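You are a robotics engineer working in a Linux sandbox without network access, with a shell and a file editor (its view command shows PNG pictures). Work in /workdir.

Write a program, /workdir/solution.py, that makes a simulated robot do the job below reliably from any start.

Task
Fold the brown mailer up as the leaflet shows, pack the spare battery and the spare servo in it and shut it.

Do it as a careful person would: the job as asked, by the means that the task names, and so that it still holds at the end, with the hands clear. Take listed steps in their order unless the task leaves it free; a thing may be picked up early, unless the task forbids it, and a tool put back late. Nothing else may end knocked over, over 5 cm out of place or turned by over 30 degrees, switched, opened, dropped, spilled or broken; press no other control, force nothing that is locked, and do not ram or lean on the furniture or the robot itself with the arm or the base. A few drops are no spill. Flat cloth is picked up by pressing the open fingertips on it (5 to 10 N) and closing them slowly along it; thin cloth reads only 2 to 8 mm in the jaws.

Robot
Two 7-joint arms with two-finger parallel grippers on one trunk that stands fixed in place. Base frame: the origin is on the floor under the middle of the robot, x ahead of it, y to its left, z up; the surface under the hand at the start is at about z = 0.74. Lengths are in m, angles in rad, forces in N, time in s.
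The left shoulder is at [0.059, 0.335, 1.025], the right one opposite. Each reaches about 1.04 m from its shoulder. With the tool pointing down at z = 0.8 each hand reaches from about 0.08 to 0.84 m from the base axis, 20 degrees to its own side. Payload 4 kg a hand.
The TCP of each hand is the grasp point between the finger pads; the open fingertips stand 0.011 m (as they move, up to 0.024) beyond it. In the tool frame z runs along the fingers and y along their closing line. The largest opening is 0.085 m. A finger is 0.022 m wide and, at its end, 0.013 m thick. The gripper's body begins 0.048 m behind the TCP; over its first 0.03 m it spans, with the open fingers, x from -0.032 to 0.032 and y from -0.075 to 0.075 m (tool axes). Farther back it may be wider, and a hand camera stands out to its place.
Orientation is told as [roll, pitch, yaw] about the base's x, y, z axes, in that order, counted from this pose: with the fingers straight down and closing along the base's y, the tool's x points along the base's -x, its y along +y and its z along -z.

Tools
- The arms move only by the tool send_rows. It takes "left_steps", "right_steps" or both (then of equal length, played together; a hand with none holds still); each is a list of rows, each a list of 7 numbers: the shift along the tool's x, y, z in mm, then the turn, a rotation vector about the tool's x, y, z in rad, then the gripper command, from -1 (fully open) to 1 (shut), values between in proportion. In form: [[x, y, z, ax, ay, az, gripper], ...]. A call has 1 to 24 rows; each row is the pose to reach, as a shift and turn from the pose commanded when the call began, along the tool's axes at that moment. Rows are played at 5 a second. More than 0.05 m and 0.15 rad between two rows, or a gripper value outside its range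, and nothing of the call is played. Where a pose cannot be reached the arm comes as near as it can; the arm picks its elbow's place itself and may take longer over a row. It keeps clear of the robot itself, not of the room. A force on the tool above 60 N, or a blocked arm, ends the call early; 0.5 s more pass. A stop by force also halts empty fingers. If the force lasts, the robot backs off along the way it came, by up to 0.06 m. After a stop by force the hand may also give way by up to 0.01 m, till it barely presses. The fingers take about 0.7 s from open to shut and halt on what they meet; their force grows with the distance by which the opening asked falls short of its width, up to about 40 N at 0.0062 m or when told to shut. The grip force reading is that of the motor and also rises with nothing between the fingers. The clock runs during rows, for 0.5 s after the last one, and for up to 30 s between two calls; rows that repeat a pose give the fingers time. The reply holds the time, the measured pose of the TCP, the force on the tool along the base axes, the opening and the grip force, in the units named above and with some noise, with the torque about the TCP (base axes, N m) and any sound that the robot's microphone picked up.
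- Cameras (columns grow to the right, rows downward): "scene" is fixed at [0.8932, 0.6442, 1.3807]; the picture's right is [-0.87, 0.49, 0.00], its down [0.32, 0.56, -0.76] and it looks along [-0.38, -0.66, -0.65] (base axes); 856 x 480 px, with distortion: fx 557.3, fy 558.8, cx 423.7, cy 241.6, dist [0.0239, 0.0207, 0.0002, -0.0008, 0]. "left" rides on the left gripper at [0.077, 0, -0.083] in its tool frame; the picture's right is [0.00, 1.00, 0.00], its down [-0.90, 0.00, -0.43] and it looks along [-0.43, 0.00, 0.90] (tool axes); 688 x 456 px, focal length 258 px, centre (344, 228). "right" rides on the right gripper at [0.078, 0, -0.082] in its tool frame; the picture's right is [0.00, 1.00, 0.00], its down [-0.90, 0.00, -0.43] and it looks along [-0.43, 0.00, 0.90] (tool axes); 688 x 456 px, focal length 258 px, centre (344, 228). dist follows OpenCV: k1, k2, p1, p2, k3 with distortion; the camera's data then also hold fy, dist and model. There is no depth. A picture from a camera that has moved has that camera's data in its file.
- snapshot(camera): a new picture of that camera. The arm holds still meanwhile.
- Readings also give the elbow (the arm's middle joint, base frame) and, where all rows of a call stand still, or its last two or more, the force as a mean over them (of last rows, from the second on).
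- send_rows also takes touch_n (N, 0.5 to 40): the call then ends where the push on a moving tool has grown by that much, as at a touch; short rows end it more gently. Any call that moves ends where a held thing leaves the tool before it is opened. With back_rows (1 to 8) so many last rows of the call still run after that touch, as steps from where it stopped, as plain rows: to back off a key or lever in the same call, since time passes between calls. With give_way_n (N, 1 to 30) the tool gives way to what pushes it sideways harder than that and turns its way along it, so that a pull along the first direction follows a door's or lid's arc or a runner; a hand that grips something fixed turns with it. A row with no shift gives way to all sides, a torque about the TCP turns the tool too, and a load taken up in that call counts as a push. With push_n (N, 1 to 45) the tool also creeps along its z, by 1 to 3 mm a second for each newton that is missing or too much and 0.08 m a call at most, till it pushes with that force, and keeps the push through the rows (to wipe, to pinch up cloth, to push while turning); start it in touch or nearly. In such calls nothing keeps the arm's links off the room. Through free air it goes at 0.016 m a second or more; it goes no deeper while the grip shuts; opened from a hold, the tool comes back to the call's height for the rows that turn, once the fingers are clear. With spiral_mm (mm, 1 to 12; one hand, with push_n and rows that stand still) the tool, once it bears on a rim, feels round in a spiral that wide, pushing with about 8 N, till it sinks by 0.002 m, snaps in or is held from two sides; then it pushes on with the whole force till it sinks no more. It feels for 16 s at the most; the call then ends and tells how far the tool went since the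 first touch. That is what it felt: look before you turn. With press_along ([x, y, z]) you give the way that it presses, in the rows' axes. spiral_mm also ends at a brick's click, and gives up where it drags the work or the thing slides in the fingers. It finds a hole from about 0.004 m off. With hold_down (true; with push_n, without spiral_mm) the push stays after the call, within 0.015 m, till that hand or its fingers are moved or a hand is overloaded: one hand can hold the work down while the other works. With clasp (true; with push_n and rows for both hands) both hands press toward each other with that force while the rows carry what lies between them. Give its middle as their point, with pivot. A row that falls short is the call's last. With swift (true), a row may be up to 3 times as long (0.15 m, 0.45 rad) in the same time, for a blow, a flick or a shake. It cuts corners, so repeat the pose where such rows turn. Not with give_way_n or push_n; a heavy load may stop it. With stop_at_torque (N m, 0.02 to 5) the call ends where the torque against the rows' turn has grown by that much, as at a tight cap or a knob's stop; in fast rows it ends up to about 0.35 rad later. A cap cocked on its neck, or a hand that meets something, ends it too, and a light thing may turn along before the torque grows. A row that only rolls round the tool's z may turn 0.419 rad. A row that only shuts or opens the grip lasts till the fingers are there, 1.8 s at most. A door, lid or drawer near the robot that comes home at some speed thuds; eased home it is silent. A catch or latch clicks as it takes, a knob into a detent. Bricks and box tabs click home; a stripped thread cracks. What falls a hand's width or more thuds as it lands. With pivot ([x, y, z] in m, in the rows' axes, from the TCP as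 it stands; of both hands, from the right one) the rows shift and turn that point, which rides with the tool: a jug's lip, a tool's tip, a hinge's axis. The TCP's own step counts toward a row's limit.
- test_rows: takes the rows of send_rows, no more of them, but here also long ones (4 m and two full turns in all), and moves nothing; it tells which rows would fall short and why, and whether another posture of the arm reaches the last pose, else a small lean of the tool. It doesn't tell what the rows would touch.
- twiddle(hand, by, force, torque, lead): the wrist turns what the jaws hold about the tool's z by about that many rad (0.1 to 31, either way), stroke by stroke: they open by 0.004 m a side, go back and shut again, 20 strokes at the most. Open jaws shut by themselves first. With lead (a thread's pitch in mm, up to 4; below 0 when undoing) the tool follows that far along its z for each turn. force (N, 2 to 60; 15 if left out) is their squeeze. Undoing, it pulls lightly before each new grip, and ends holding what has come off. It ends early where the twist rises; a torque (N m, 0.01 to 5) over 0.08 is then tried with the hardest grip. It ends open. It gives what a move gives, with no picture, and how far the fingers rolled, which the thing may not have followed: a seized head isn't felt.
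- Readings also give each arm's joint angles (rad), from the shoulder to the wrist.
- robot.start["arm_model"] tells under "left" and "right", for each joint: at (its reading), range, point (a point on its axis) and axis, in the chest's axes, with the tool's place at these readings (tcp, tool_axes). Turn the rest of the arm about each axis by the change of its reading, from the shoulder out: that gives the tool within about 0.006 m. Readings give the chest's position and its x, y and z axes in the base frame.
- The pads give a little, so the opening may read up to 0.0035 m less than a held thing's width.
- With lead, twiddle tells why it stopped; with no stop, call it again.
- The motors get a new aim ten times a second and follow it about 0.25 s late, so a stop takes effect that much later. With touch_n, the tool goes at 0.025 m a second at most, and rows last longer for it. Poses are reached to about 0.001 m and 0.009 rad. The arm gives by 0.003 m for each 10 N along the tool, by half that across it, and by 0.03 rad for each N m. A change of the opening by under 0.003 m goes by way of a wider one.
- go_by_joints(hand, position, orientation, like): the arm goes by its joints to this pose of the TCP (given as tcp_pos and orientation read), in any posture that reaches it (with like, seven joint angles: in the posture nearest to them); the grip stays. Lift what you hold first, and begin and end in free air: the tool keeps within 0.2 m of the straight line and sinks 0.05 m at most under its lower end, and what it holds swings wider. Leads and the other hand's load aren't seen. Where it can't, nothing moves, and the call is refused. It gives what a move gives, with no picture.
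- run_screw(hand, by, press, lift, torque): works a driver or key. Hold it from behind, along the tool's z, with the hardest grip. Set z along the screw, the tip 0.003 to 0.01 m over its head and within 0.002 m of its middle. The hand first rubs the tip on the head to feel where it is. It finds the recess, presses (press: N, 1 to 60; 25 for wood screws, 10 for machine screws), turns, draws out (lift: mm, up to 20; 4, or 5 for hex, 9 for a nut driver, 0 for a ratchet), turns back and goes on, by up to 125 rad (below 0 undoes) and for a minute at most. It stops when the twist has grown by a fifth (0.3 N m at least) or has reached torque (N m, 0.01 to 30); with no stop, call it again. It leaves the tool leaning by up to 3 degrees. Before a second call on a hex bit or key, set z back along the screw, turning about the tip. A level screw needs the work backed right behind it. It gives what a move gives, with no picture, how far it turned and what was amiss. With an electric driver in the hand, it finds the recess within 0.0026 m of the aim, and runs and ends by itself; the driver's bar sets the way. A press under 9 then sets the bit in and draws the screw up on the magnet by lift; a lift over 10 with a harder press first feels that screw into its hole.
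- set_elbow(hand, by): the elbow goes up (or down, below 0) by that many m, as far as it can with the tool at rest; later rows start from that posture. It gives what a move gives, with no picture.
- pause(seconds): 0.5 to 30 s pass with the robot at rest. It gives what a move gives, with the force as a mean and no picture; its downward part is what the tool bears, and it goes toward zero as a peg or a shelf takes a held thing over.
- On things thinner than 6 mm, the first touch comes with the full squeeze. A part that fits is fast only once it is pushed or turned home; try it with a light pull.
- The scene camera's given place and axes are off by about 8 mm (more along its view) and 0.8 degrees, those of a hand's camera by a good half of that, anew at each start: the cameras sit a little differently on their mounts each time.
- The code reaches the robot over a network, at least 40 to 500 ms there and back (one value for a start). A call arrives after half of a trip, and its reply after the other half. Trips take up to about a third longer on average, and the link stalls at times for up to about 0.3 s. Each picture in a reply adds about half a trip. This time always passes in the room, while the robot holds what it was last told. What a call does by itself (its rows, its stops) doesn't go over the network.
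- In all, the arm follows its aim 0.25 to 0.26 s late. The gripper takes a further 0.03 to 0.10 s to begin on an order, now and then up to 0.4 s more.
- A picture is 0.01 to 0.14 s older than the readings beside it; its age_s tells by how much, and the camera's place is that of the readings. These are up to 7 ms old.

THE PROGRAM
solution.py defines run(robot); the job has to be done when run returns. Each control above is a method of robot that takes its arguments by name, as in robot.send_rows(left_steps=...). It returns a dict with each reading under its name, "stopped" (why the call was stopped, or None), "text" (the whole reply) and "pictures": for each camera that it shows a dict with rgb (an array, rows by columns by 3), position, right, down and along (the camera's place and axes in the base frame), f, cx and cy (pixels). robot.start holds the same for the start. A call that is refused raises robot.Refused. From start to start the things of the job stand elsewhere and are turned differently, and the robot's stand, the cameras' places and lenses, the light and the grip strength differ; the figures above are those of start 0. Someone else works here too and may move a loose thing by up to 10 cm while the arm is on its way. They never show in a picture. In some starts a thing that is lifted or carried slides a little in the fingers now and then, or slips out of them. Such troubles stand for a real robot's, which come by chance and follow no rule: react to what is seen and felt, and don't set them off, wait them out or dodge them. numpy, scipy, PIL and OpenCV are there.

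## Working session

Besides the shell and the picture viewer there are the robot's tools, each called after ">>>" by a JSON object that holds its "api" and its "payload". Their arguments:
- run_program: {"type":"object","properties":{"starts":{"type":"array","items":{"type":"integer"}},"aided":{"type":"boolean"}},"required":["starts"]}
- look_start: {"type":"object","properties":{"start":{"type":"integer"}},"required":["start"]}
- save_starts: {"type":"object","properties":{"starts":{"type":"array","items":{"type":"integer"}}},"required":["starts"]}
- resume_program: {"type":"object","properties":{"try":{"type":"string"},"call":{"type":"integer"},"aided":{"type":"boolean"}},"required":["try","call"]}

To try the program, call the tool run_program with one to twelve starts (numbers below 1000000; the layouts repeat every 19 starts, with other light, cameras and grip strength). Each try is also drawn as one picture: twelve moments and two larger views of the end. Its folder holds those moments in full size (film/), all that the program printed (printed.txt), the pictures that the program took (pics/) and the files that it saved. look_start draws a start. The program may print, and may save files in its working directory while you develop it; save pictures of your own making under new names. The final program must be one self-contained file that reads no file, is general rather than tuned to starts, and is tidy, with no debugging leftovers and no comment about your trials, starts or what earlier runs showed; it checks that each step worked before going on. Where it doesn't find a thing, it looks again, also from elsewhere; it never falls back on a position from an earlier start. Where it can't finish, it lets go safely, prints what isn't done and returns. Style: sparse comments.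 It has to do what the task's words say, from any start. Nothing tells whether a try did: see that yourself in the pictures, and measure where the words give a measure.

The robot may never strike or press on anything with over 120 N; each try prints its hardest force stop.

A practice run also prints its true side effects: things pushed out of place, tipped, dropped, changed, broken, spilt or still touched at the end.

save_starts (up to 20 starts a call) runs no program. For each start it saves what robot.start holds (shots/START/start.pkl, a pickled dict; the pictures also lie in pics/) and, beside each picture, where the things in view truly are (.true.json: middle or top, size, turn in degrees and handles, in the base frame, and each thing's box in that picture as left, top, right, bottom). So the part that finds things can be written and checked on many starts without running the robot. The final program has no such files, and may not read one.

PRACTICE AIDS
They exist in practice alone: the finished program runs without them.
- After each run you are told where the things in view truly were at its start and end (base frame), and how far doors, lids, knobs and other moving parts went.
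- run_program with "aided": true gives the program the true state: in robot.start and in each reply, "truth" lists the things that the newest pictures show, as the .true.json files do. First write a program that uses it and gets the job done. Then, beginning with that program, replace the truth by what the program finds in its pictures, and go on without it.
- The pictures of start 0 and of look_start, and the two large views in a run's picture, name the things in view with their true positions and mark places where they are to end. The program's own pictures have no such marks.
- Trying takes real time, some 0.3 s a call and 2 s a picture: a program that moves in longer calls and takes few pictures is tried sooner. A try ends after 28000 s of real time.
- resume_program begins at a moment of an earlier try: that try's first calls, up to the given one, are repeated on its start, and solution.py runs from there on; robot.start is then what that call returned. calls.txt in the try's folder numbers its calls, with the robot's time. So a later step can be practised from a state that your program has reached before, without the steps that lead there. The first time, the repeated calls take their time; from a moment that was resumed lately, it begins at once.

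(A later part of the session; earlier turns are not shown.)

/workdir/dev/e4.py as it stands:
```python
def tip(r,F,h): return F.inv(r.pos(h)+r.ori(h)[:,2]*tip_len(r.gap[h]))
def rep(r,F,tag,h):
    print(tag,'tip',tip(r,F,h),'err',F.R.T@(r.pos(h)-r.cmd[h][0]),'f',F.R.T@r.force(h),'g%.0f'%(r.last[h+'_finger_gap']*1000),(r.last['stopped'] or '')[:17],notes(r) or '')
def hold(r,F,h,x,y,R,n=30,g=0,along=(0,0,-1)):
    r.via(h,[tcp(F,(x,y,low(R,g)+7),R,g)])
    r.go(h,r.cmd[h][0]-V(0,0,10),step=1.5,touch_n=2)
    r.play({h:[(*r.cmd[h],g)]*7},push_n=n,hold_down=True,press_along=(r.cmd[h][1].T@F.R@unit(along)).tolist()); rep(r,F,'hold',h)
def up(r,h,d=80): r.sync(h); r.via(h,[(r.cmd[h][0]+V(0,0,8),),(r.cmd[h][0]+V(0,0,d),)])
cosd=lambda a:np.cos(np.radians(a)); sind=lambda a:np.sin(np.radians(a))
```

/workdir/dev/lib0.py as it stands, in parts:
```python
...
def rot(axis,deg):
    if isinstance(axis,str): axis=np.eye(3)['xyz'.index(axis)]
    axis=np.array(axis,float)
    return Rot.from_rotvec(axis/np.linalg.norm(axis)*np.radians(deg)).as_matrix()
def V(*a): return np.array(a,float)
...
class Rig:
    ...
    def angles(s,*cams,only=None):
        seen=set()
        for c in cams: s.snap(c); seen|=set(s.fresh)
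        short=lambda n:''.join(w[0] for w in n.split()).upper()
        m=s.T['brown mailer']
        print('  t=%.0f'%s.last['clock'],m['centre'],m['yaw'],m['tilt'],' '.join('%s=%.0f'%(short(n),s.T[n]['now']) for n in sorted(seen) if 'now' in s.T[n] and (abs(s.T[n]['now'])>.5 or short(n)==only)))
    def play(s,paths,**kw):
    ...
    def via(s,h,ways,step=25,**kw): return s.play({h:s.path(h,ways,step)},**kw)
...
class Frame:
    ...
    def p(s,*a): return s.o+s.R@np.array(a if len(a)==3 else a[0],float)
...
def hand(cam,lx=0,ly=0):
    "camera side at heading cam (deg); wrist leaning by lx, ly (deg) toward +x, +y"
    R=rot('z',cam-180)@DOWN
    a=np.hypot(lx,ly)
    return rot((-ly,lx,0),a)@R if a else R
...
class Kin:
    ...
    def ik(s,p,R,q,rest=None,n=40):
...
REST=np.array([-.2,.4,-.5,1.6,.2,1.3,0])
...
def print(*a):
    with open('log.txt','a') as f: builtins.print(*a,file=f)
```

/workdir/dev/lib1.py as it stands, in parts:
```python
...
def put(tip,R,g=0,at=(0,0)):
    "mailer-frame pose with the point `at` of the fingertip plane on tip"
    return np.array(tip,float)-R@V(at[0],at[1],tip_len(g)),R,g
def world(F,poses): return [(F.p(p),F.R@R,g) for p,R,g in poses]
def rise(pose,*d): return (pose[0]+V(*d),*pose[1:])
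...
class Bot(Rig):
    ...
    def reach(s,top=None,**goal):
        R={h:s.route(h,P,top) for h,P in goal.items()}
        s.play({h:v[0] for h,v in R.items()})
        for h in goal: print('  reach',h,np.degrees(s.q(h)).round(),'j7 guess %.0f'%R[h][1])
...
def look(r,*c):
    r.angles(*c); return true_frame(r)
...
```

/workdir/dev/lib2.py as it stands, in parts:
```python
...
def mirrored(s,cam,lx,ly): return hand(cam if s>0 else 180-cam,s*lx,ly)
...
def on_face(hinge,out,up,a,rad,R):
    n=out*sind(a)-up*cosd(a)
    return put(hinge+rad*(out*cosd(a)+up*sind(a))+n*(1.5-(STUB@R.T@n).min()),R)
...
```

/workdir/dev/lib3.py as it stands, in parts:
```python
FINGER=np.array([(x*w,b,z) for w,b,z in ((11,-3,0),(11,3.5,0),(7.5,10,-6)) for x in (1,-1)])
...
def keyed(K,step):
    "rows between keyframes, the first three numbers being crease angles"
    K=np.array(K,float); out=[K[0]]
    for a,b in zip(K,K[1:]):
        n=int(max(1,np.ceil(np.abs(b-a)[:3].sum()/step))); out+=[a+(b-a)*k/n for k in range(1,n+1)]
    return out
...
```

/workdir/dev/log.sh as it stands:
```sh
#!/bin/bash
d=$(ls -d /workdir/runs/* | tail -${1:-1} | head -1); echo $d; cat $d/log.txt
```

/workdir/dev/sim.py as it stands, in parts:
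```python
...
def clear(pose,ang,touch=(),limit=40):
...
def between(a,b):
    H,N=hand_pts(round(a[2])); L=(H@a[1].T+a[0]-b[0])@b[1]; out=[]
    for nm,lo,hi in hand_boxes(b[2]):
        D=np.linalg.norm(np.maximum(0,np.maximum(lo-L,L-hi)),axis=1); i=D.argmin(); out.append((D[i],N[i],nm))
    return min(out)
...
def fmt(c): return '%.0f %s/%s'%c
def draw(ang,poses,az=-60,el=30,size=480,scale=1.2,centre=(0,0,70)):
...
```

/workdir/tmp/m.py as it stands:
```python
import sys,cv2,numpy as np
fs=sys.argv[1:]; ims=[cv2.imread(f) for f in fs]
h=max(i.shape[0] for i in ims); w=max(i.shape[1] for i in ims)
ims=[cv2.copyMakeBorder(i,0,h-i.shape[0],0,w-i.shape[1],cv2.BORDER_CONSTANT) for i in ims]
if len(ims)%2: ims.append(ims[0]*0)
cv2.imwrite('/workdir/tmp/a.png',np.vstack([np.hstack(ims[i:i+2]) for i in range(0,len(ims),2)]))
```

View /workdir/tmp/a.png

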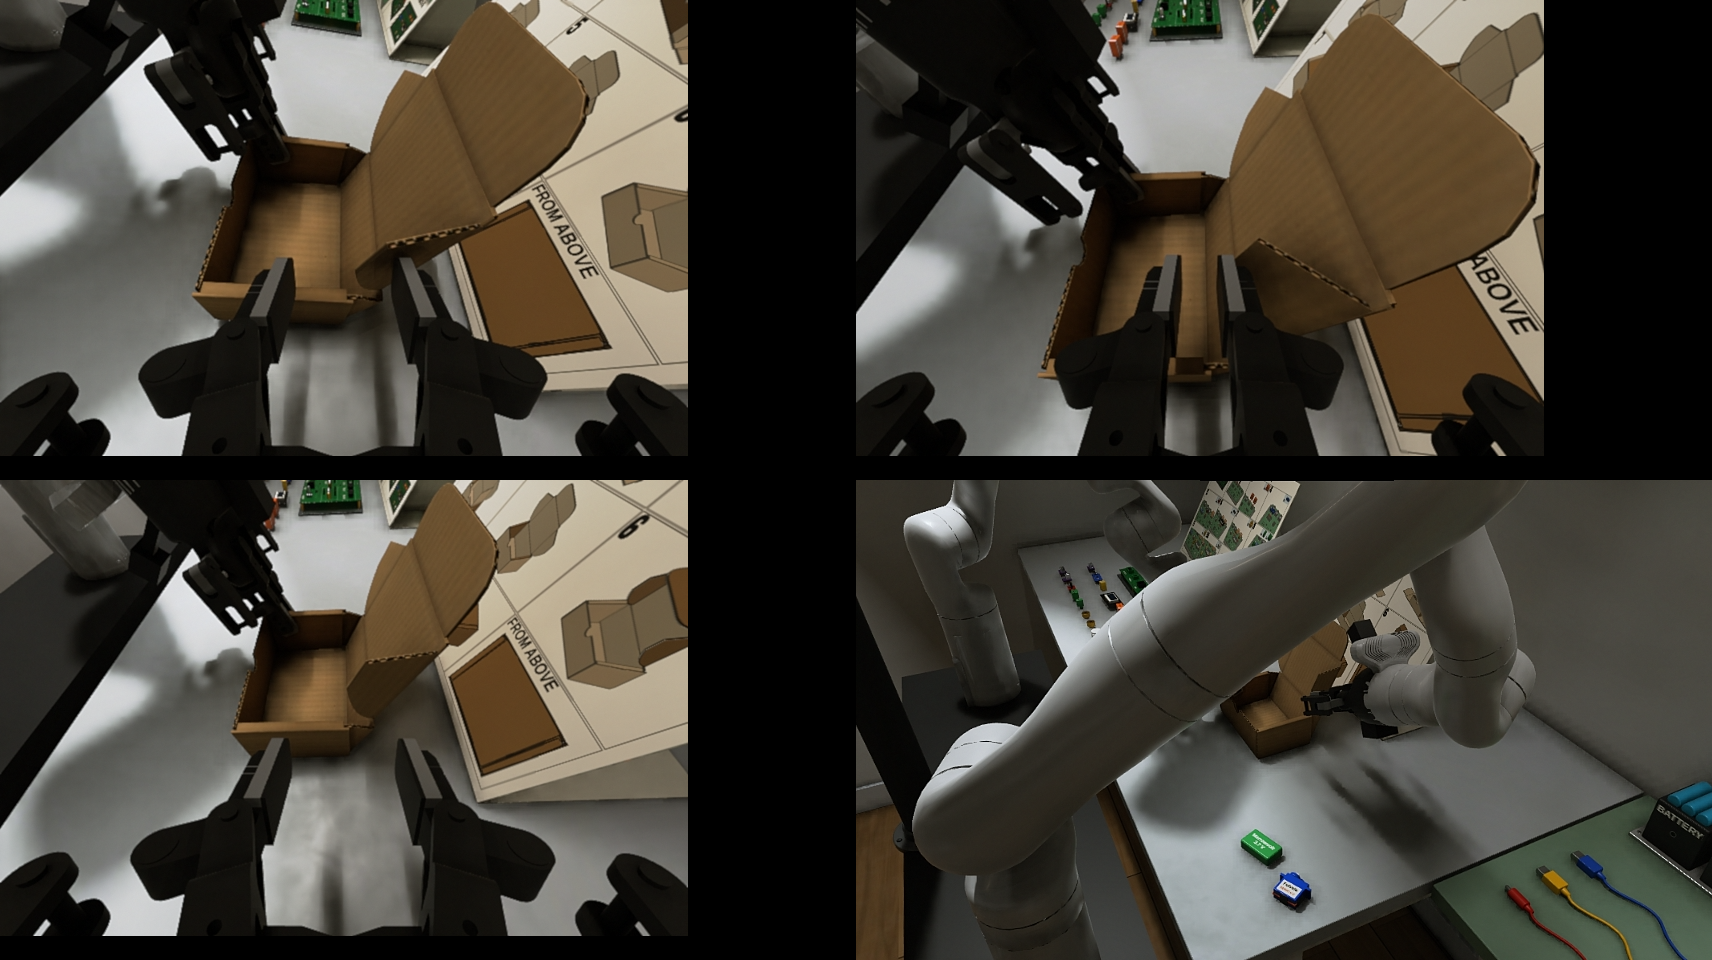

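```bash
cd /workdir
cat > dev/lib4.py <<'E'
def lid_frame(b,l):
    u=lambda a:Y*cosd(a)+Z*sind(a)
    return V(0,46.5,1.5)+53.1*u(b),u(b+l),u(b+l+90)
def flap_pose(s,b,l,a,rad=31,lean=68):
    "the open hand's front finger on a wing (s=+-1) or the tuck (0), the other behind the lid"
    B,u,n=lid_frame(b,l)
    H,out,R=(B+50*u+s*67.3*X,s*X,mirrored(s,180,lean,0)) if s else (B+89.5*u+15*X,u,hand(0))
    R=rot('x',b+l-90)@R; k=np.sign(R[:,1]@n)
    m=out*sind(a)-n*cosd(a); pts=(FINGER*V(1,k,1))@R.T
    c=H+rad*(out*cosd(a)+n*sind(a))+m*(1.5-(pts@m).min())
    g=4*round((44 if a<85 else (c-B)@n-1.5+np.interp(a,[85,110],[12,0]))/4)
    return put(c,R,g,(0,k*(g/2+3)))
def tuck_grip(b,l,t,g,depth=18):
    B,u,n=lid_frame(b,l); R=rot('x',b+l+t-90)@hand(0)
    return put(B+89.5*u+15*X-R[:,2]*(47-depth),R)[0],R,g
def now(r,n,d): return r.T.get(n,{'now':d})['now']
def tuck(r):
    h='right'; F=look(r,h); b,l,t=now(r,'back wall',60),now(r,'lid',1),now(r,'tuck flap',6)
    r.reach(1000,right=world(F,[tuck_grip(b,l,t,40,-25)])[0]); F=look(r,h)
    r.via(h,world(F,[tuck_grip(b,l,t,g) for g in (40,20,0,0)])); rep(r,F,'pinch',h)
    r.via(h,world(F,[tuck_grip(b,l,a,0) for a in [*np.arange(t,80,7),80]])); rep(r,F,'bent',h); r.angles(h,'scene')
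    r.via(h,world(F,[tuck_grip(b,l,a,0) for a in np.arange(73,44,-7)]+[tuck_grip(b,l,45,g) for g in (16,32,32)]+[tuck_grip(b,l,45,32,-12)])); r.angles(h,'scene')
    b,l,t=now(r,'back wall',60),now(r,'lid',1),now(r,'tuck flap',45)
    P0=flap_pose(0,b,l,t); B,u,n=lid_frame(b,l)
    r.via(h,world(F,[rise(P0,*(35*u)),rise(P0,*(10*u-6*n))]))
    K=[(b,l,t),(b+2,4,75),(b,2,100),(b,0,125),(b,0,145)]
    for k in range(len(K)-1):
        r.via(h,world(F,[flap_pose(0,*q) for q in keyed(K[k:k+2],8)])); rep(r,F,'tuck',h); r.angles(h)
    r.via(h,world(F,[flap_pose(0,b,0,a) for a in (135,120,105,90,75)]+[rise(flap_pose(0,b,0,75),*(50*u))])); r.angles(h,'scene')
def wing(r,s):
    h='right' if s>0 else 'left'
    b,l=now(r,'back wall',60),now(r,'lid',1)
    P0=flap_pose(s,b,l,0); n=lid_frame(b,l)[2]; F=look(r,h)
    r.reach(1000,**{h:world(F,[rise(P0,s*70,0,30)])[0]}); F=look(r,h)
    K=[(b,l,0),(66,8,12),(66,12,40),(66,8,75),(65,2,100),(64,0,130),(64,0,160)]
    r.via(h,world(F,[rise(P0,*(s*30*X-10*n)),rise(P0,*(-10*n))]))
    for k in range(len(K)-1):
        r.via(h,world(F,[flap_pose(s,*q) for q in keyed(K[k:k+2],8)])); rep(r,F,'wing',h); r.angles(h)
    r.via(h,world(F,[flap_pose(s,64,0,a) for a in (150,135,120,105,90,75)]+[rise(flap_pose(s,64,0,75),s*50,0,20)])); r.angles(h,'scene')
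E
cat > tmp/t.py <<'E'
exec(open('/workdir/dev/sim.py').read())
for f in ('lib1','lib2','lib3','lib4'): exec(open('/workdir/dev/%s.py'%f).read())
base=dict(front=90,**{k+t:90 for k in ('ear_f','ear_b','outer','top','inner') for t in ('_l','_r')})
H=put((-42,-46.5,35),mirrored(-1,0,20,0))
F=Frame(457,20,-90); q=REST.copy()
def show(P,ang,touch):
    global q
    q,e=KIN['right'].ik(F.p(P[0]),F.R@P[1],q,REST); ang=dict(base,**ang)
    print(P[0],P[2],fmt(clear(P,ang,touch)),'|',fmt(clear(H,ang,('front',))),'|',fmt(between(P,H)),np.degrees(q),'%.3f'%e)
for t in (6,40,80): show(tuck_grip(60,1,t,0),dict(back=60,lid=1,tuck=t),('tuck',))
for t in (45,75,100,125,145): show(flap_pose(0,60,1,t),dict(back=60,lid=1,tuck=t),('tuck','lid'))
for b,l,a in [(60,1,0),(66,8,12),(66,12,40),(66,8,75),(65,2,100),(64,0,130),(64,0,160)]: show(flap_pose(1,b,l,a),dict(back=b,lid=l,tuck=88,wing_r=a,wing_l=95),('wing_r','lid'))
E
python3 tmp/t.py
cat > dev/e18.py <<'E'
def run(robot):
    r=Bot(robot); r.gap['left']=0
    tuck(r); wing(r,1)
E
cat dev/lib0.py dev/e4.py dev/lib1.py dev/lib2.py dev/lib3.py dev/lib4.py dev/e18.py > solution.py; tail -8 runs/040_start18/calls.txt
```

```text
[ 15.  137.1 174.6] 0 20 knuckle/tuck | 8 pad/top_l | 107 link/wrist [  31.9   85.9  -27.     2.    17.6  117.  -117.1] 0.256
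[ 15.  106.3 177.8] 0 20 knuckle/tuck | 8 pad/top_l | 66 link/wrist [  17.8   45.3  -37.8   73.1   37.7   64.8 -150.2] 0.000
[ 15.   75.3 159.1] 0 20 knuckle/tuck | 8 pad/top_l | 34 link/body [ 25.3  45.9 -45.3 112.3 103.9  68.4 136.3] 0.000
[ 15.  144.5 163.7] 44 30 knuckle/tuck | 8 pad/top_l | 104 pad/link [  31.2   89.7  -28.3    2.    16.   117.  -115.4] 0.609
[ 15.  128.2 156. ] 44 36 knuckle/tuck | 8 pad/top_l | 90 pad/link [  32.7   91.2  -27.6    2.    15.3  117.  -116.8] 0.320
[ 15.  117.2 147.5] 36 35 knuckle/tuck | 8 pad/top_l | 82 pad/link [  32.2   89.9  -27.8    2.    14.9  117.  -118.5] 0.195
[ 15.  109.9 139.3] 24 22 knuckle/tuck | 8 pad/top_l | 77 pad/link [  29.5   85.2  -28.3    2.    14.   117.  -120.9] 0.233
[ 15.  109.9 130.5] 20 15 knuckle/tuck | 8 pad/top_l | 76 pad/link [  29.2   85.4  -28.3    2.    14.   117.  -120.9] 0.212
[118.5 133.2  80.7] 44 19 knuckle/wing_r | 8 pad/top_l | 160 pad/link [-22.5  76.3 -36.   71.2 -34.7  66.6  97.4] 0.000
[120.1 112.   97.9] 44 21 knuckle/wing_r | 8 pad/top_l | 151 pad/link [-23.5  68.6 -31.7  83.6 -44.   60.  117.4] 0.000
[116.   90.7 104.7] 44 26 knuckle/wing_r | 5 link/wing_l | 141 pad/link [-24.2  65.6 -31.   90.7 -48.2  56.5 125.8] 0.000
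[101.7  81.  106.8] 44 32 pad/tuck | 8 pad/top_l | 126 pad/link [-23.1  65.6 -31.6  91.4 -48.3  56.1 121.8] 0.000
[ 89.1  82.1 107.7] 36 27 pad/tuck | 8 pad/top_l | 114 pad/link [-21.5  67.1 -32.5  88.2 -46.   58.2 112.4] 0.000
[ 74.2  85.7 106.9] 28 15 knuckle/lid | 8 pad/top_l | 102 pad/link [-20.   68.4 -33.5  86.1 -45.2  58.3 107.8] 0.000
[ 62.5  91.2 104.5] 16 4 knuckle/lid | 8 pad/top_l | 96 pad/link [-18.9  69.3 -34.3  84.7 -44.8  57.4 106.7] 0.000
233 365.0 s send_rows
234 365.0 s snapshot
235 366.5 s send_rows
236 366.5 s snapshot
237 369.1 s send_rows
238 369.2 s snapshot
239 369.3 s snapshot
240 369.5 s snapshot
```

```bash
cd /workdir; python3 - <<'E'
s=open('dev/lib4.py').read()
a=s.index('def tuck_grip'); b=s.index('def now(')
s=s[:a]+'''def tuck_grip(b,l,t,g,back=0,lean=55,x=32,rad=29):
    B,u,n=lid_frame(b,l); R=rot('x',b+l+t-90)@hand(0,lean,0)
    return put(B+89.5*u+x*X+rad*(u*cosd(t)+n*sind(t))-R[:,2]*back,R)[0],R,g
'''+s[b:]
open('dev/lib4.py','w').write(s)
E
cat > tmp/t.py <<'E'
exec(open('/workdir/dev/sim.py').read())
for f in ('lib1','lib2','lib3','lib4'): exec(open('/workdir/dev/%s.py'%f).read())
base=dict(front=90,**{k+t:90 for k in ('ear_f','ear_b','outer','top','inner') for t in ('_l','_r')})
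H=put((-42,-46.5,35),mirrored(-1,0,20,0))
F=Frame(457,20,-90); q=REST.copy()
def show(P,ang,touch):
    global q
    q,e=KIN['right'].ik(F.p(P[0]),F.R@P[1],q,REST); ang=dict(base,**ang)
    print(P[0],P[2],fmt(clear(P,ang,touch)),'|',fmt(between(P,H)),np.degrees(q).round(),'%.3f'%e)
ims=[]
for lean,x,rad in ((45,30,29),(55,32,31),(65,36,33),(75,36,35)):
  print(lean)
  for t in (6,60,110,125,135,145):
    P=tuck_grip(60,1,t,0,0,lean,x,rad); show(P,dict(back=60,lid=1,tuck=t),('tuck',))
    if lean==55: ims.append(draw(dict(base,back=60,lid=1,tuck=t),[P,H],az=-120,el=30,centre=(30,30,100)))
cv2.imwrite('/workdir/tmp/a.png',np.vstack([np.hstack(ims[:3]),np.hstack(ims[3:])]))
E
python3 tmp/t.py
```

```text
45
[ 47.  134.4 168.1] 0 12 knuckle/tuck | 128 pad/link [  -7.   61.  -35.   62.  -20.   71. -105.] 0.000
[ 47.   92.8 165.2] 0 12 knuckle/tuck | 103 pad/link [-24.  51. -57. 116.   9.  -6. -93.] 0.000
[ 47.  71. 133.] 0 6 link/outer_r | 88 pad/link [ -7.  74. -32. 136.  32. -86. -57.] 0.000
[ 47.   70.7 121. ] 0 -0 link/outer_r | 86 pad/link [ -8.  86. -30. 130.  46. -95. -41.] 0.000
[ 47.   72.3 113.1] 0 -3 wrist/table | 87 pad/link [ -9.  91. -28. 123.  55. -98. -35.] 0.000
[ 47.   75.1 105.6] 0 -50 wrist/table | 86 pad/link [  -9.   95.  -26.  116.   62. -101.  -30.] 0.000
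55
[ 51.7 133.9 167. ] 0 13 knuckle/tuck | 131 pad/link [-12.  62. -35.  70. -30.  65. -95.] 0.000
[ 51.7  93.4 164.1] 0 13 knuckle/tuck | 106 pad/link [-34.  65. -67. 114.  -6.  -1. -64.] 0.000
[ 51.7  72.2 132.8] 0 6 link/top_r | 89 pad/link [-14.  71. -28. 130.  49. -74. -67.] 0.000
[ 51.7  71.9 121.1] 0 -1 link/outer_r | 87 pad/link [-13.  80. -26. 125.  57. -83. -52.] 0.000
[ 51.7  73.4 113.4] 0 -1 link/outer_r | 87 pad/link [-13.  85. -24. 120.  64. -87. -44.] 0.000
[ 51.7  76.2 106.1] 0 -33 wrist/table | 87 pad/link [-13.  89. -23. 114.  69. -91. -39.] 0.000
65
[ 57.8 133.3 165.5] 0 16 knuckle/tuck | 133 pad/link [-17.  65. -37.  75. -38.  62. -85.] 0.000
[ 57.8  94.2 162.7] 0 16 knuckle/tuck | 110 pad/link [-36.  72. -65. 110. -50.  12. -13.] 0.000
[ 57.8  73.8 132.5] 0 8 link/outer_r | 92 pad/link [-45. 105. -73. 121.  30. -14. -17.] 0.000
[ 57.8  73.5 121.3] 0 1 link/wing_r | 90 pad/link [-47. 113. -71. 118.  63. -13. -29.] 0.000
[ 57.8  75.  113.9] 0 2 link/wing_r | 90 pad/link [-50. 126. -80. 114.  34.   1.  18.] 0.014
[ 57.8  77.7 106.9] 0 -12 wrist/table | 90 pad/link [-50. 126. -79. 109.  -8.   9.  72.] 0.044
75
[ 59.2 132.5 163.7] 0 15 knuckle/tuck | 133 pad/link [-19.  67. -35.  80. -51.  62. -72.] 0.000
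[ 59.2  95.2 161.1] 0 15 knuckle/tuck | 111 pad/link [-22.  61. -32. 104. -78.  51.   9.] 0.000
[ 59.2  75.7 132.2] 0 6 body/wing_r | 92 pad/link [-22.  71. -28. 112. -94.  61.  84.] 0.000
[ 59.2  75.5 121.5] 0 -1 link/wing_r | 90 pad/link [-22.  76. -29. 110. -92.  64. 100.] 0.000
[ 59.2  76.8 114.4] 0 -1 knuckle/wing_r | 90 pad/link [-23.  80. -29. 107. -90.  65. 110.] 0.000
[ 59.2  79.4 107.7] 0 -1 knuckle/wing_r | 90 pad/link [-23.  83. -30. 104. -86.  66. 118.] 0.000
```

```bash
cd /workdir; python3 - <<'E'
s=open('dev/lib4.py').read()
s=s.replace("def tuck_grip(b,l,t,g,back=0,lean=55,x=32,rad=29):","def tuck_grip(b,l,t,g,back=0,lean=45,x=28,rad=27):").replace("@hand(0,lean,0)","@hand(180,lean,0)")
s=s.replace("(B+89.5*u+15*X,u,hand(0))","(B+89.5*u+30*X,u,hand(180,45,0))")
a=s.index('def tuck(r)'); b=s.index('def wing(')
s=s[:a]+'''def tuck(r):
    h='right'; F=look(r,h); b,l,t=now(r,'back wall',60),now(r,'lid',1),now(r,'tuck flap',6)
    r.reach(1000,right=world(F,[tuck_grip(b,l,t,40,55)])[0]); F=look(r,h)
    r.via(h,world(F,[tuck_grip(b,l,t,g) for g in (40,20,0,0)])); rep(r,F,'pinch',h)
    r.via(h,world(F,[tuck_grip(b,l,a,0) for a in [*np.arange(t,90,7),90]])); rep(r,F,'bent',h); r.angles(h,'scene'); print(np.degrees(r.q(h)))
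    r.via(h,world(F,[tuck_grip(b,l,a,0) for a in np.arange(83,50,-7)]+[tuck_grip(b,l,50,g) for g in (16,32,32)]+[tuck_grip(b,l,50,32,55)])); r.angles(h,'scene')
    b,l,t=now(r,'back wall',60),now(r,'lid',1),now(r,'tuck flap',45)
    P0=flap_pose(0,b,l,t); B,u,n=lid_frame(b,l)
    r.via(h,world(F,[rise(P0,*(35*u+25*X)),rise(P0,*(10*u-6*n))]))
    K=[(b,l,t),(b+2,4,75),(b,2,100),(b,0,125),(b,0,145)]
    for k in range(len(K)-1):
        r.via(h,world(F,[flap_pose(0,*q) for q in keyed(K[k:k+2],8)])); rep(r,F,'tuck',h); r.angles(h)
    r.via(h,world(F,[flap_pose(0,b,0,a) for a in (135,120,105,90,75)]+[rise(flap_pose(0,b,0,75),*(30*u+60*X))])); r.angles(h,'scene')
'''+s[b:]
s=s.replace("r.reach(1000,**{h:world(F,[rise(P0,s*70,0,30)])[0]})","r.reach(**{h:world(F,[rise(P0,s*70,0,30)])[0]})")
open('dev/lib4.py','w').write(s)
E
cat > tmp/t.py <<'E'
exec(open('/workdir/dev/sim.py').read())
for f in ('lib1','lib2','lib3','lib4'): exec(open('/workdir/dev/%s.py'%f).read())
base=dict(front=90,**{k+t:90 for k in ('ear_f','ear_b','outer','top','inner') for t in ('_l','_r')})
H=put((-42,-46.5,35),mirrored(-1,0,20,0))
F=Frame(457,20,-90); q=REST.copy()
def show(P,ang,touch):
    global q
    q,e=KIN['right'].ik(F.p(P[0]),F.R@P[1],q,REST); ang=dict(base,**ang)
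    print(P[0],P[2],fmt(clear(P,ang,touch)),'|',fmt(between(P,H)),np.degrees(q).round(),'%.3f'%e)
show(tuck_grip(60,1,6,40,55),dict(back=60,lid=1,tuck=6),())
for t in (6,30,50,70,90): show(tuck_grip(60,1,t,0),dict(back=60,lid=1,tuck=t),('tuck',))
q=REST.copy()
for t in (45,75,100,125,145): show(flap_pose(0,60,1,t),dict(back=60,lid=1,tuck=t),('tuck','lid'))
E
python3 tmp/t.py
cat dev/lib0.py dev/e4.py dev/lib1.py dev/lib2.py dev/lib3.py dev/lib4.py dev/e18.py > solution.py
```

```text
[ 83.9 148.8 202. ] 40 33 pad/tuck | 164 pad/link [ -9.  59. -34.  57. -20.  78.  74.] 0.000
[ 45.  133.6 166.2] 0 9 knuckle/tuck | 126 pad/link [ -7.  61. -35.  63. -20.  70.  74.] 0.000
[ 45.  115.7 169.7] 0 9 knuckle/tuck | 115 pad/link [-11.  48. -36.  89. -27.  41.  98.] 0.000
[ 45.  100.7 166.8] 0 9 knuckle/tuck | 106 pad/link [-21.  48. -51. 108. -30.  11. 117.] 0.000
[ 45.   87.6 158.9] 0 9 knuckle/tuck | 97 link/body [-15.  45. -41. 124.  31. -26.  68.] 0.000
[ 45.   78.  147.1] 0 9 knuckle/tuck | 88 cam/base [ -7.  54. -32. 134.  23. -60.  95.] 0.000
[ 45.4 146.3 159.5] 44 20 knuckle/tuck | 124 pad/link [ -5.  66. -35.  53. -19.  79.  69.] 0.000
[ 45.4 130.4 155.8] 44 26 knuckle/tuck | 112 pad/link [ -6.  65. -35.  58. -20.  76.  71.] 0.000
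[ 46.1 116.5 148.9] 36 22 knuckle/lid | 103 pad/link [ -7.  63. -35.  63. -20.  73.  72.] 0.000
[ 46.6 107.5 138.3] 28 7 knuckle/lid | 96 pad/link [ -7.  63. -35.  65. -21.  70.  73.] 0.000
[ 46.8 106.2 127.2] 24 2 knuckle/lid | 92 pad/link [ -8.  64. -35.  66. -20.  69.  74.] 0.000
```

>>> {"api": "resume_program", "payload": {"try": "040_start18", "call": 235, "aided": true}}

```text
start 18: the program ran to its end; ended at 415 s after 42 calls; force stops 0; side effects: mailer front is still touched; mailer left roll is still touched; mailer left inner is still touched; picture: runs/043_start18/film.png
truly, at the start (base frame, m): brown mailer middle [0.322, -0.01, 0.741], turned -124.0 degrees; spare battery middle [0.336, -0.24, 0.748], turned -69.0 degrees; brown mailer inside top [0.325, -0.012, 0.743], turned -124.0 degrees; spare servo middle [0.341, -0.321, 0.749], turned -61.0 degrees; brown mailer left outer wall middle [0.38, 0.077, 0.741], turned to -0.0 degrees (shut 90.0, open 0.0); brown mailer left back ear middle [0.434, 0.029, 0.741], turned to 0.0 degrees (shut 90.0, open 0.0); brown mailer back wall middle [0.383, -0.051, 0.741], turned to -0.0 degrees (shut 90.0, open 0.0); brown mailer left wall top middle [0.397, 0.102, 0.741], turned to -0.0 degrees (shut 90.0, open 0.0); brown mailer left front ear middle [0.315, 0.108, 0.741], turned to -0.0 degrees (shut 90.0, open 0.0); brown mailer left inner wall middle [0.413, 0.126, 0.741], turned to -0.0 degrees (shut 90.0, open 0.0); brown mailer front wall middle [0.262, 0.03, 0.741], turned to 0.0 degrees (shut 90.0, open 0.0); brown mailer left lid wing middle [0.49, -0.019, 0.741], turned to 0.0 degrees (shut 90.0, open 0.0); brown mailer lid middle [0.442, -0.091, 0.741], turned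 to -0.0 degrees (shut 90.0, open 0.0); brown mailer right back ear middle [0.329, -0.129, 0.741], turned to 0.0 degrees (shut 90.0, open 0.0); brown mailer right outer wall middle [0.264, -0.097, 0.741], turned to -0.0 degrees (shut 90.0, open 0.0); brown mailer right front ear middle [0.21, -0.049, 0.741], turned to -0.0 degrees (shut 90.0, open 0.0)
truly, at the end (base frame, m): brown mailer middle [0.46, 0.016, 0.742], turned -88.0 degrees; spare battery middle [0.336, -0.24, 0.748], turned -69.0 degrees; brown mailer inside top [0.464, 0.016, 0.743], turned -88.0 degrees; spare servo middle [0.341, -0.321, 0.749], turned -61.0 degrees; brown mailer front wall middle [0.413, 0.015, 0.768], turned to 89.6 degrees (shut 90.0, open 0.0); brown mailer left inner wall middle [0.458, 0.087, 0.769], turned to 91.9 degrees (shut 90.0, open 0.0); brown mailer left wall top middle [0.458, 0.091, 0.795], turned to 87.3 degrees (shut 90.0, open 0.0); brown mailer left outer wall middle [0.458, 0.095, 0.768], turned to 89.4 degrees (shut 90.0, open 0.0); brown mailer right lid wing middle [0.533, -0.053, 0.838], turned to 78.9 degrees (shut 90.0, open 0.0); brown mailer left back ear middle [0.497, 0.092, 0.773], turned to 89.1 degrees (shut 90.0, open 0.0); brown mailer back wall middle [0.518, 0.018, 0.766], turned to 64.6 degrees (shut 90.0, open 0.0); brown mailer right front ear middle [0.435, -0.06, 0.767], turned to 89.3 degrees (shut 90.0, open 0.0); brown mailer right inner wall middle [0.462, -0.055, 0.769], turned to 92.1 degrees (shut 90.0, open 0.0); brown mailer right back ear middle [0.501, -0.058, 0.773], turned to 89.1 degrees (shut 90.0, open 0.0); brown mailer right wall top middle [0.462, -0.059, 0.795], turned to 87.1 degrees (shut 90.0, open 0.0); brown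 mailer right outer wall middle [0.462, -0.062, 0.768], turned to 89.4 degrees (shut 90.0, open 0.0)
truly, parts that move: brown mailer left outer wall turns from 90 (shut) to 0 (open) degrees: -0 at the start, -0 to 89.5 on the way, 89.4 at the end; brown mailer left back ear turns from 90 (shut) to 0 (open) degrees: 0 at the start, 0 to 89.6 on the way, 89.1 at the end; brown mailer back wall turns from 90 (shut) to 0 (open) degrees: -0 at the start, -0 to 64.6 on the way, 64.6 at the end; brown mailer left wall top turns from 90 (shut) to 0 (open) degrees: -0 at the start, -0 to 87.3 on the way, 87.3 at the end; brown mailer left front ear turns from 90 (shut) to 0 (open) degrees: -0 at the start, -0 to 89.4 on the way, 89.3 at the end; brown mailer left inner wall turns from 90 (shut) to 0 (open) degrees: -0 at the start, -0 to 92 on the way, 91.9 at the end; brown mailer front wall turns from 90 (shut) to 0 (open) degrees: 0 at the start, 0 to 90.6 on the way, 89.6 at the end; brown mailer left lid wing turns from 90 (shut) to 0 (open) degrees: 0 at the start, 0 to 0.1 on the way, 0.1 at the end
```

```bash
cd /workdir; cat > dev/lg.sh <<'E'
#!/bin/bash
/workdir/dev/log.sh $1 | sed -E 's/ (FW|L.E|R.E|.IW|.OW|.WT)=[0-9]+//g'
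E
chmod +x dev/lg.sh; dev/lg.sh; ls runs/043_start18/pics | grep png | tr '\n' ' '
```

```text
/workdir/runs/043_start18
  t=366 [0.458, 0.015, 0.742] -89.0 0 BW=60
  reach right [  1.  56.  -7.  56. -41.  86.  85.] j7 guess 77
  t=371 [0.458, 0.015, 0.742] -89.0 0 BW=60 TF=5
pinch tip [ 29.9 126.5 151.3] err [ 2.  -0.5  0.7] f [-0.1 -0.1 -0.8] g3  
bent tip [ 29.5  93.1 139.9] err [1.5 0.2 1.1] f [0.9 1.8 2.9] g3  
  t=381 [0.459, 0.015, 0.741] -89.0 0 BW=60 L=1 TF=89
[-30.   83.3 -73.3 132.8  -6.4 -50.2 153. ]
  t=385 [0.459, 0.015, 0.742] -89.0 0 BW=60 TF=39
tuck tip [ 32.1 112.6 147.6] err [ 2.1 -0.3  0.3] f [-1.3  1.8  1.8] g44  
  t=391 [0.459, 0.015, 0.742] -89.0 0 BW=60 L=12 TF=63
tuck tip [ 32.  107.7 138.5] err [2.1 0.6 2.9] f [1.1 2.2 3.9] g36  
  t=392 [0.459, 0.015, 0.741] -89.0 0 BW=60 L=10 TF=85
tuck tip [ 32.3 102.5 127.9] err [2.3 1.8 4.5] f [0.4 2.7 6.7] g28  
  t=394 [0.459, 0.015, 0.741] -89.0 0 BW=60 L=9 TF=122
tuck tip [ 31.4  98.7 114.5] err [ 1.5 -0.3  2.4] f [-0.2 -0.3  3.9] g24  
  t=396 [0.459, 0.015, 0.741] -89.0 0 BW=60 L=2 TF=142
  t=398 [0.459, 0.015, 0.742] -89.0 0 BW=60 TF=72
  t=398 [0.459, 0.015, 0.742] -89.0 0 BW=60 TF=72
  reach right [-24.  71. -25.  67. -41.  80. 102.] j7 guess 84
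  t=400 [0.459, 0.015, 0.742] -89.0 0 BW=60
wing tip [102.2 109.   89.8] err [ 2.4 -0.8 -0.2] f [ 0.5  0.9 -0.1] g44  
  t=404 [0.458, 0.015, 0.742] -89.0 1 BW=62 L=10 RLW=15
wing tip [97.7 88.5 97.1] err [ 1.9 -0.6  0.4] f [ 0.4  2.1 -0.6] g44  
  t=405 [0.458, 0.015, 0.742] -90.0 1 BW=64 L=12 RLW=36
wing tip [83.4 78.7 98.9] err [ 1.9 -0.1 -0. ] f [1.7 1.5 0.4] g45  
  t=407 [0.459, 0.015, 0.742] -89.0 1 BW=64 L=10 RLW=68 TF=72
wing tip [ 70.3  77.6 100.4] err [ 2.5 -1.2  0.5] f [0.9 1.3 0.1] g36  
  t=409 [0.459, 0.015, 0.742] -89.0 0 L=5 RLW=93 TF=72
wing tip [54.5 80.5 99.8] err [ 2.1 -1.4  0.8] f [2.4 0.4 0.5] g28  
  t=411 [0.461, 0.016, 0.742] -88.0 0 L=2 RLW=121 TF=72
wing tip [43.2 87.7 96.5] err [3.1 0.4 0.2] f [ 3.6  1.1 -0.8] g14  
  t=412 [0.461, 0.017, 0.742] -87.0 0 BW=65 L=1 RLW=155 TF=72
  t=415 [0.46, 0.016, 0.742] -88.0 0 BW=65 RLW=79
284_right.png 286_right.png 291_right.png 292_scene.png 294_right.png 295_scene.png 298_right.png 300_right.png 302_right.png 304_right.png 306_right.png 307_scene.png 308_right.png 310_right.png 313_right.png 315_right.png 317_right.png 319_right.png 321_right.png 323_right.png 325_right.png 326_scene.png 
```

```bash
cd /workdir; python3 tmp/m.py runs/043_start18/pics/{286_right,304_right,323_right,325_right}.png
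```

```text
(no output)
```

View /workdir/tmp/a.png

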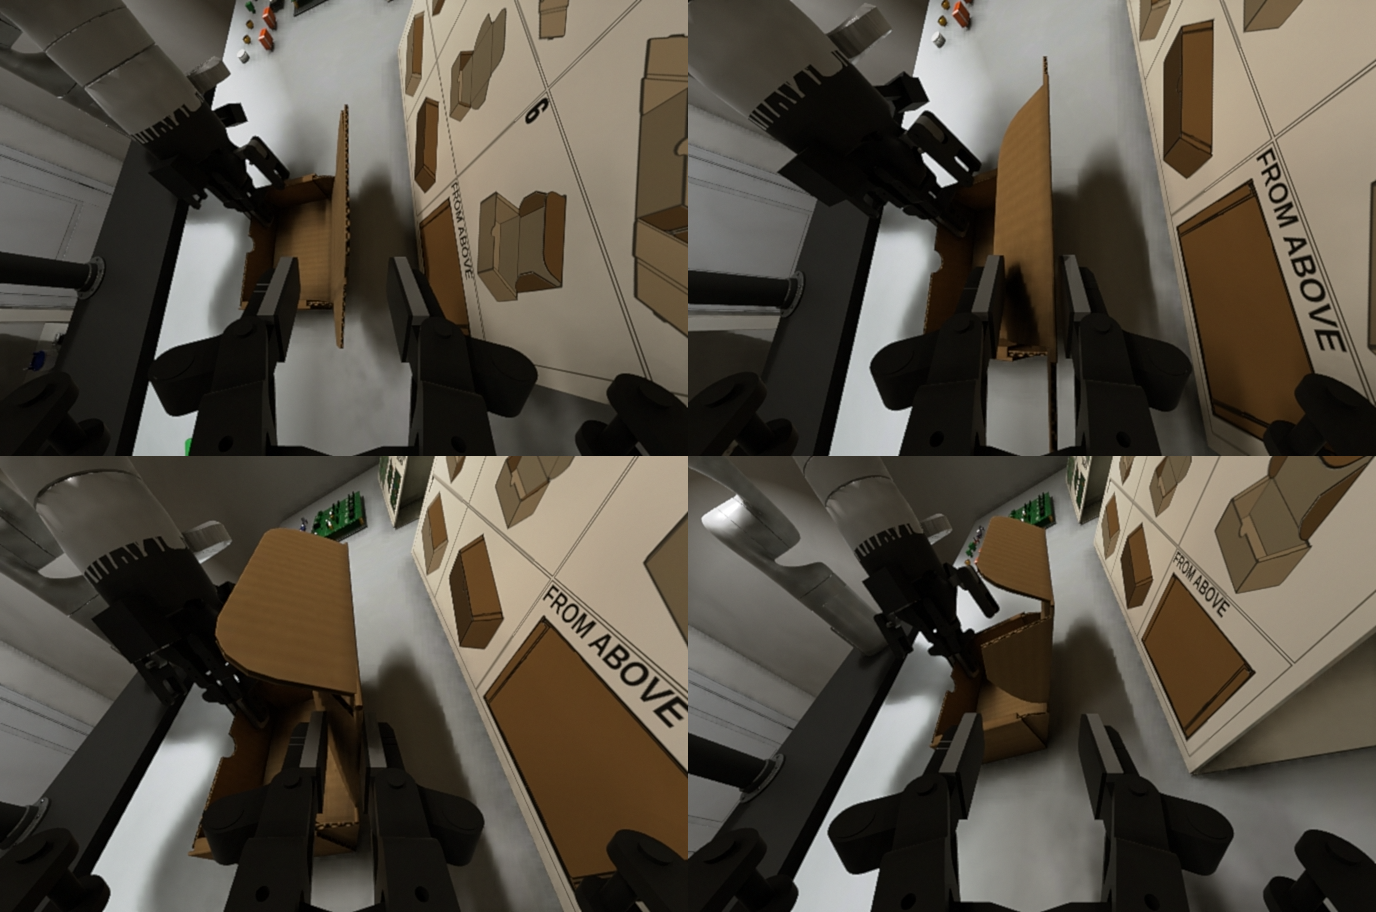

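```bash
cd /workdir; cat > dev/e19.py <<'E'
def run(robot):
    r=Bot(robot); F=look(r,'left','right'); h='left'
    R0=rot('z',12)@hand(180,62,0)
    def P(b):
        R=rot('x',(b-90)*.5)@R0
        return on_face(V(52,46.5,1.5),Y,Z,b,44,R)
    R=mirrored(-1,0,20,0); G=lambda z,g:(put((45,-46.5,z),R)[0],R,g)
    r.reach(930,left=world(F,[G(75,26)])[0],right=world(F,[rise(P(60),90,8,30)])[0])
    r.via(h,world(F,[G(35,26),G(35,26),G(35,0),G(35,0)]))
    r.play({h:[(*r.cmd[h],0)]*7},push_n=30,hold_down=True,press_along=(r.cmd[h][1].T@-Z).tolist()); rep(r,F,'hold',h)
    h='right'; F=look(r,h)
    r.via(h,world(F,[rise(P(60),45,8,0),rise(P(60),0,8,0)]))
    for b in (62,68,74,80,86,92,98):
        r.via(h,world(F,[P(b-3),P(b),P(b),P(b)])); rep(r,F,'push',h); r.angles(h,'scene')
    r.via(h,world(F,[P(b) for b in (92,86,80,70,60)]+[rise(P(60),60,8,10)])); r.angles(h,'scene')
E
cat dev/lib0.py dev/e4.py dev/lib1.py dev/lib2.py dev/lib3.py dev/lib4.py dev/e19.py > solution.py
```

```text
(no output)
```

>>> {"api": "resume_program", "payload": {"try": "040_start18", "call": 237, "aided": true}}

```text
start 18: the program ran to its end; ended at 394 s after 31 calls; force stops 0; side effects: mailer front is still touched; picture: runs/044_start18/film.png
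truly, at the start (base frame, m): brown mailer middle [0.322, -0.01, 0.741], turned -124.0 degrees; spare battery middle [0.336, -0.24, 0.748], turned -69.0 degrees; brown mailer inside top [0.325, -0.012, 0.743], turned -124.0 degrees; spare servo middle [0.341, -0.321, 0.749], turned -61.0 degrees; brown mailer left outer wall middle [0.38, 0.077, 0.741], turned to -0.0 degrees (shut 90.0, open 0.0); brown mailer left back ear middle [0.434, 0.029, 0.741], turned to 0.0 degrees (shut 90.0, open 0.0); brown mailer back wall middle [0.383, -0.051, 0.741], turned to -0.0 degrees (shut 90.0, open 0.0); brown mailer left wall top middle [0.397, 0.102, 0.741], turned to -0.0 degrees (shut 90.0, open 0.0); brown mailer left front ear middle [0.315, 0.108, 0.741], turned to -0.0 degrees (shut 90.0, open 0.0); brown mailer left inner wall middle [0.413, 0.126, 0.741], turned to -0.0 degrees (shut 90.0, open 0.0); brown mailer front wall middle [0.262, 0.03, 0.741], turned to 0.0 degrees (shut 90.0, open 0.0); brown mailer left lid wing middle [0.49, -0.019, 0.741], turned to 0.0 degrees (shut 90.0, open 0.0); brown mailer lid middle [0.442, -0.091, 0.741], turned to -0.0 degrees (shut 90.0, open 0.0); brown mailer right back ear middle [0.329, -0.129, 0.741], turned to 0.0 degrees (shut 90.0, open 0.0); brown mailer right outer wall middle [0.264, -0.097, 0.741], turned to -0.0 degrees (shut 90.0, open 0.0); brown mailer right front ear middle [0.21, -0.049, 0.741], turned to -0.0 degrees (shut 90.0, open 0.0)
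truly, at the end (base frame, m): brown mailer middle [0.458, 0.02, 0.742], turned -91.0 degrees; spare battery middle [0.336, -0.24, 0.748], turned -69.0 degrees; brown mailer inside top [0.462, 0.02, 0.744], turned -91.0 degrees; spare servo middle [0.341, -0.321, 0.749], turned -61.0 degrees; brown mailer front wall middle [0.411, 0.021, 0.768], turned to 91.4 degrees (shut 90.0, open 0.0); brown mailer right front ear middle [0.43, -0.055, 0.766], turned to 89.4 degrees (shut 90.0, open 0.0); brown mailer right inner wall middle [0.456, -0.051, 0.77], turned to 95.4 degrees (shut 90.0, open 0.0); brown mailer right outer wall middle [0.456, -0.058, 0.769], turned to 89.4 degrees (shut 90.0, open 0.0); brown mailer right wall top middle [0.456, -0.055, 0.796], turned to 83.7 degrees (shut 90.0, open 0.0); brown mailer right lid wing middle [0.535, -0.067, 0.836], turned to 1.0 degrees (shut 90.0, open 0.0); brown mailer right back ear middle [0.493, -0.055, 0.773], turned to 89.7 degrees (shut 90.0, open 0.0); brown mailer back wall middle [0.513, 0.02, 0.768], turned to 69.4 degrees (shut 90.0, open 0.0); brown mailer left inner wall middle [0.458, 0.092, 0.77], turned to 95.3 degrees (shut 90.0, open 0.0); brown mailer left wall top middle [0.457, 0.095, 0.796], turned to 83.8 degrees (shut 90.0, open 0.0); brown mailer left outer wall middle [0.458, 0.099, 0.769], turned to 89.4 degrees (shut 90.0, open 0.0); brown mailer lid middle [0.536, 0.019, 0.836], turned to 1.0 degrees (shut 90.0, open 0.0)
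truly, parts that move: brown mailer left outer wall turns from 90 (shut) to 0 (open) degrees: -0 at the start, -0 to 89.5 on the way, 89.4 at the end; brown mailer left back ear turns from 90 (shut) to 0 (open) degrees: 0 at the start, 0 to 89.4 on the way, 89.4 at the end; brown mailer back wall turns from 90 (shut) to 0 (open) degrees: -0 at the start, -0 to 69.5 on the way, 69.4 at the end; brown mailer left wall top turns from 90 (shut) to 0 (open) degrees: -0 at the start, -0 to 87.2 on the way, 83.8 at the end; brown mailer left front ear turns from 90 (shut) to 0 (open) degrees: -0 at the start, -0 to 89.4 on the way, 89.4 at the end; brown mailer left inner wall turns from 90 (shut) to 0 (open) degrees: -0 at the start, -0 to 95.3 on the way, 95.3 at the end; brown mailer front wall turns from 90 (shut) to 0 (open) degrees: 0 at the start, 0 to 91.5 on the way, 91.4 at the end; brown mailer left lid wing turns from 90 (shut) to 0 (open) degrees: 0 at the start, 0 to 0 on the way, 0 at the end
```

```bash
cd /workdir; dev/log.sh | sed -E 's/ (FW|.FE)=[0-9]+//g'; ls runs/044_start18/pics | grep png | tr '\n' ' '
```

```text
/workdir/runs/044_start18
  t=369 [0.457, 0.022, 0.741] -90.0 0 LBE=89 LIW=92 LOW=89 LWT=87 RBE=89 RIW=92 ROW=89 RWT=87
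  reach left [ 55.  36.  30. 109. -56.  42. -78.] j7 guess -125
  reach right [-16.  70. -17.  71. -42.  80. 122.] j7 guess 100
hold tip [ 47.6 -43.8  26.1] err [0. 0. 0.] f [-2.7 -3.5 24. ] g3  
  t=378 [0.46, 0.022, 0.742] -90.0 0 BW=60 LBE=89 LIW=92 LOW=89 LWT=87 RBE=89 RIW=92 ROW=89 RWT=87
push tip [52.7 81.  34.4] err [ 0.8 -0.1  1.4] f [-0.5  2.4 -0.3] g0  
  t=382 [0.46, 0.022, 0.743] -90.0 1 BW=60 LIW=92 LOW=89 LWT=87 RBE=89 RIW=92 RLW=2 ROW=89 RWT=87
push tip [53.6 77.6 37.3] err [1.7 0.2 0.9] f [-0.6  3.2 -1.3] g0  
  t=383 [0.46, 0.022, 0.743] -90.0 2 BW=64 LIW=92 LOW=90 LWT=87 RBE=89 RIW=92 RLW=1 ROW=90 RWT=87
push tip [53.9 75.1 40.4] err [2.  1.8 0.7] f [-0.3  4.8 -3.3] g0  
  t=385 [0.46, 0.021, 0.744] -90.0 3 BW=66 LIW=92 LOW=89 LWT=87 RBE=89 RIW=92 RLW=1 ROW=89 RWT=87
push tip [55.2 73.1 43.4] err [3.2 4.2 1.2] f [-1.5  7.9 -2.5] g0  
  t=386 [0.46, 0.02, 0.745] -91.0 4 BW=68 LIW=92 LOW=89 LWT=87 RBE=89 RIW=92 RLW=2 ROW=89 RWT=87
push tip [55.9 70.9 46.4] err [4.  6.8 2. ] f [-1.1 12.3 -0.2] g0  
  t=388 [0.459, 0.02, 0.746] -91.0 5 BW=68 LIW=92 LOW=89 LWT=87 RBE=89 RIW=92 RLW=2 ROW=89 RWT=87
push tip [57.1 68.9 49. ] err [5.2 9.7 3.1] f [-0.2 15.9  2. ] g0  
  t=390 [0.458, 0.02, 0.747] -91.0 6 BW=69 LIW=93 LOW=89 LWT=86 L=1 RBE=89 RIW=93 RLW=3 ROW=89 RWT=86
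push tip [58.5 66.4 50.8] err [ 6.6 12.3  3.9] f [-0.1 19.3  2.4] g0  
  t=391 [0.457, 0.019, 0.747] -92.0 7 BW=70 LIW=94 LOW=89 LWT=85 L=2 RBE=90 RIW=94 RLW=4 ROW=89 RWT=85
  t=394 [0.458, 0.02, 0.742] -91.0 1 BW=69 LIW=95 LOW=89 LWT=84 L=1 RBE=90 RIW=95 RLW=1 ROW=89 RWT=84
287_left.png 288_right.png 292_right.png 295_right.png 296_scene.png 298_right.png 299_scene.png 301_right.png 302_scene.png 304_right.png 305_scene.png 307_right.png 308_scene.png 310_right.png 311_scene.png 313_right.png 314_scene.png 316_right.png 317_scene.png 
```

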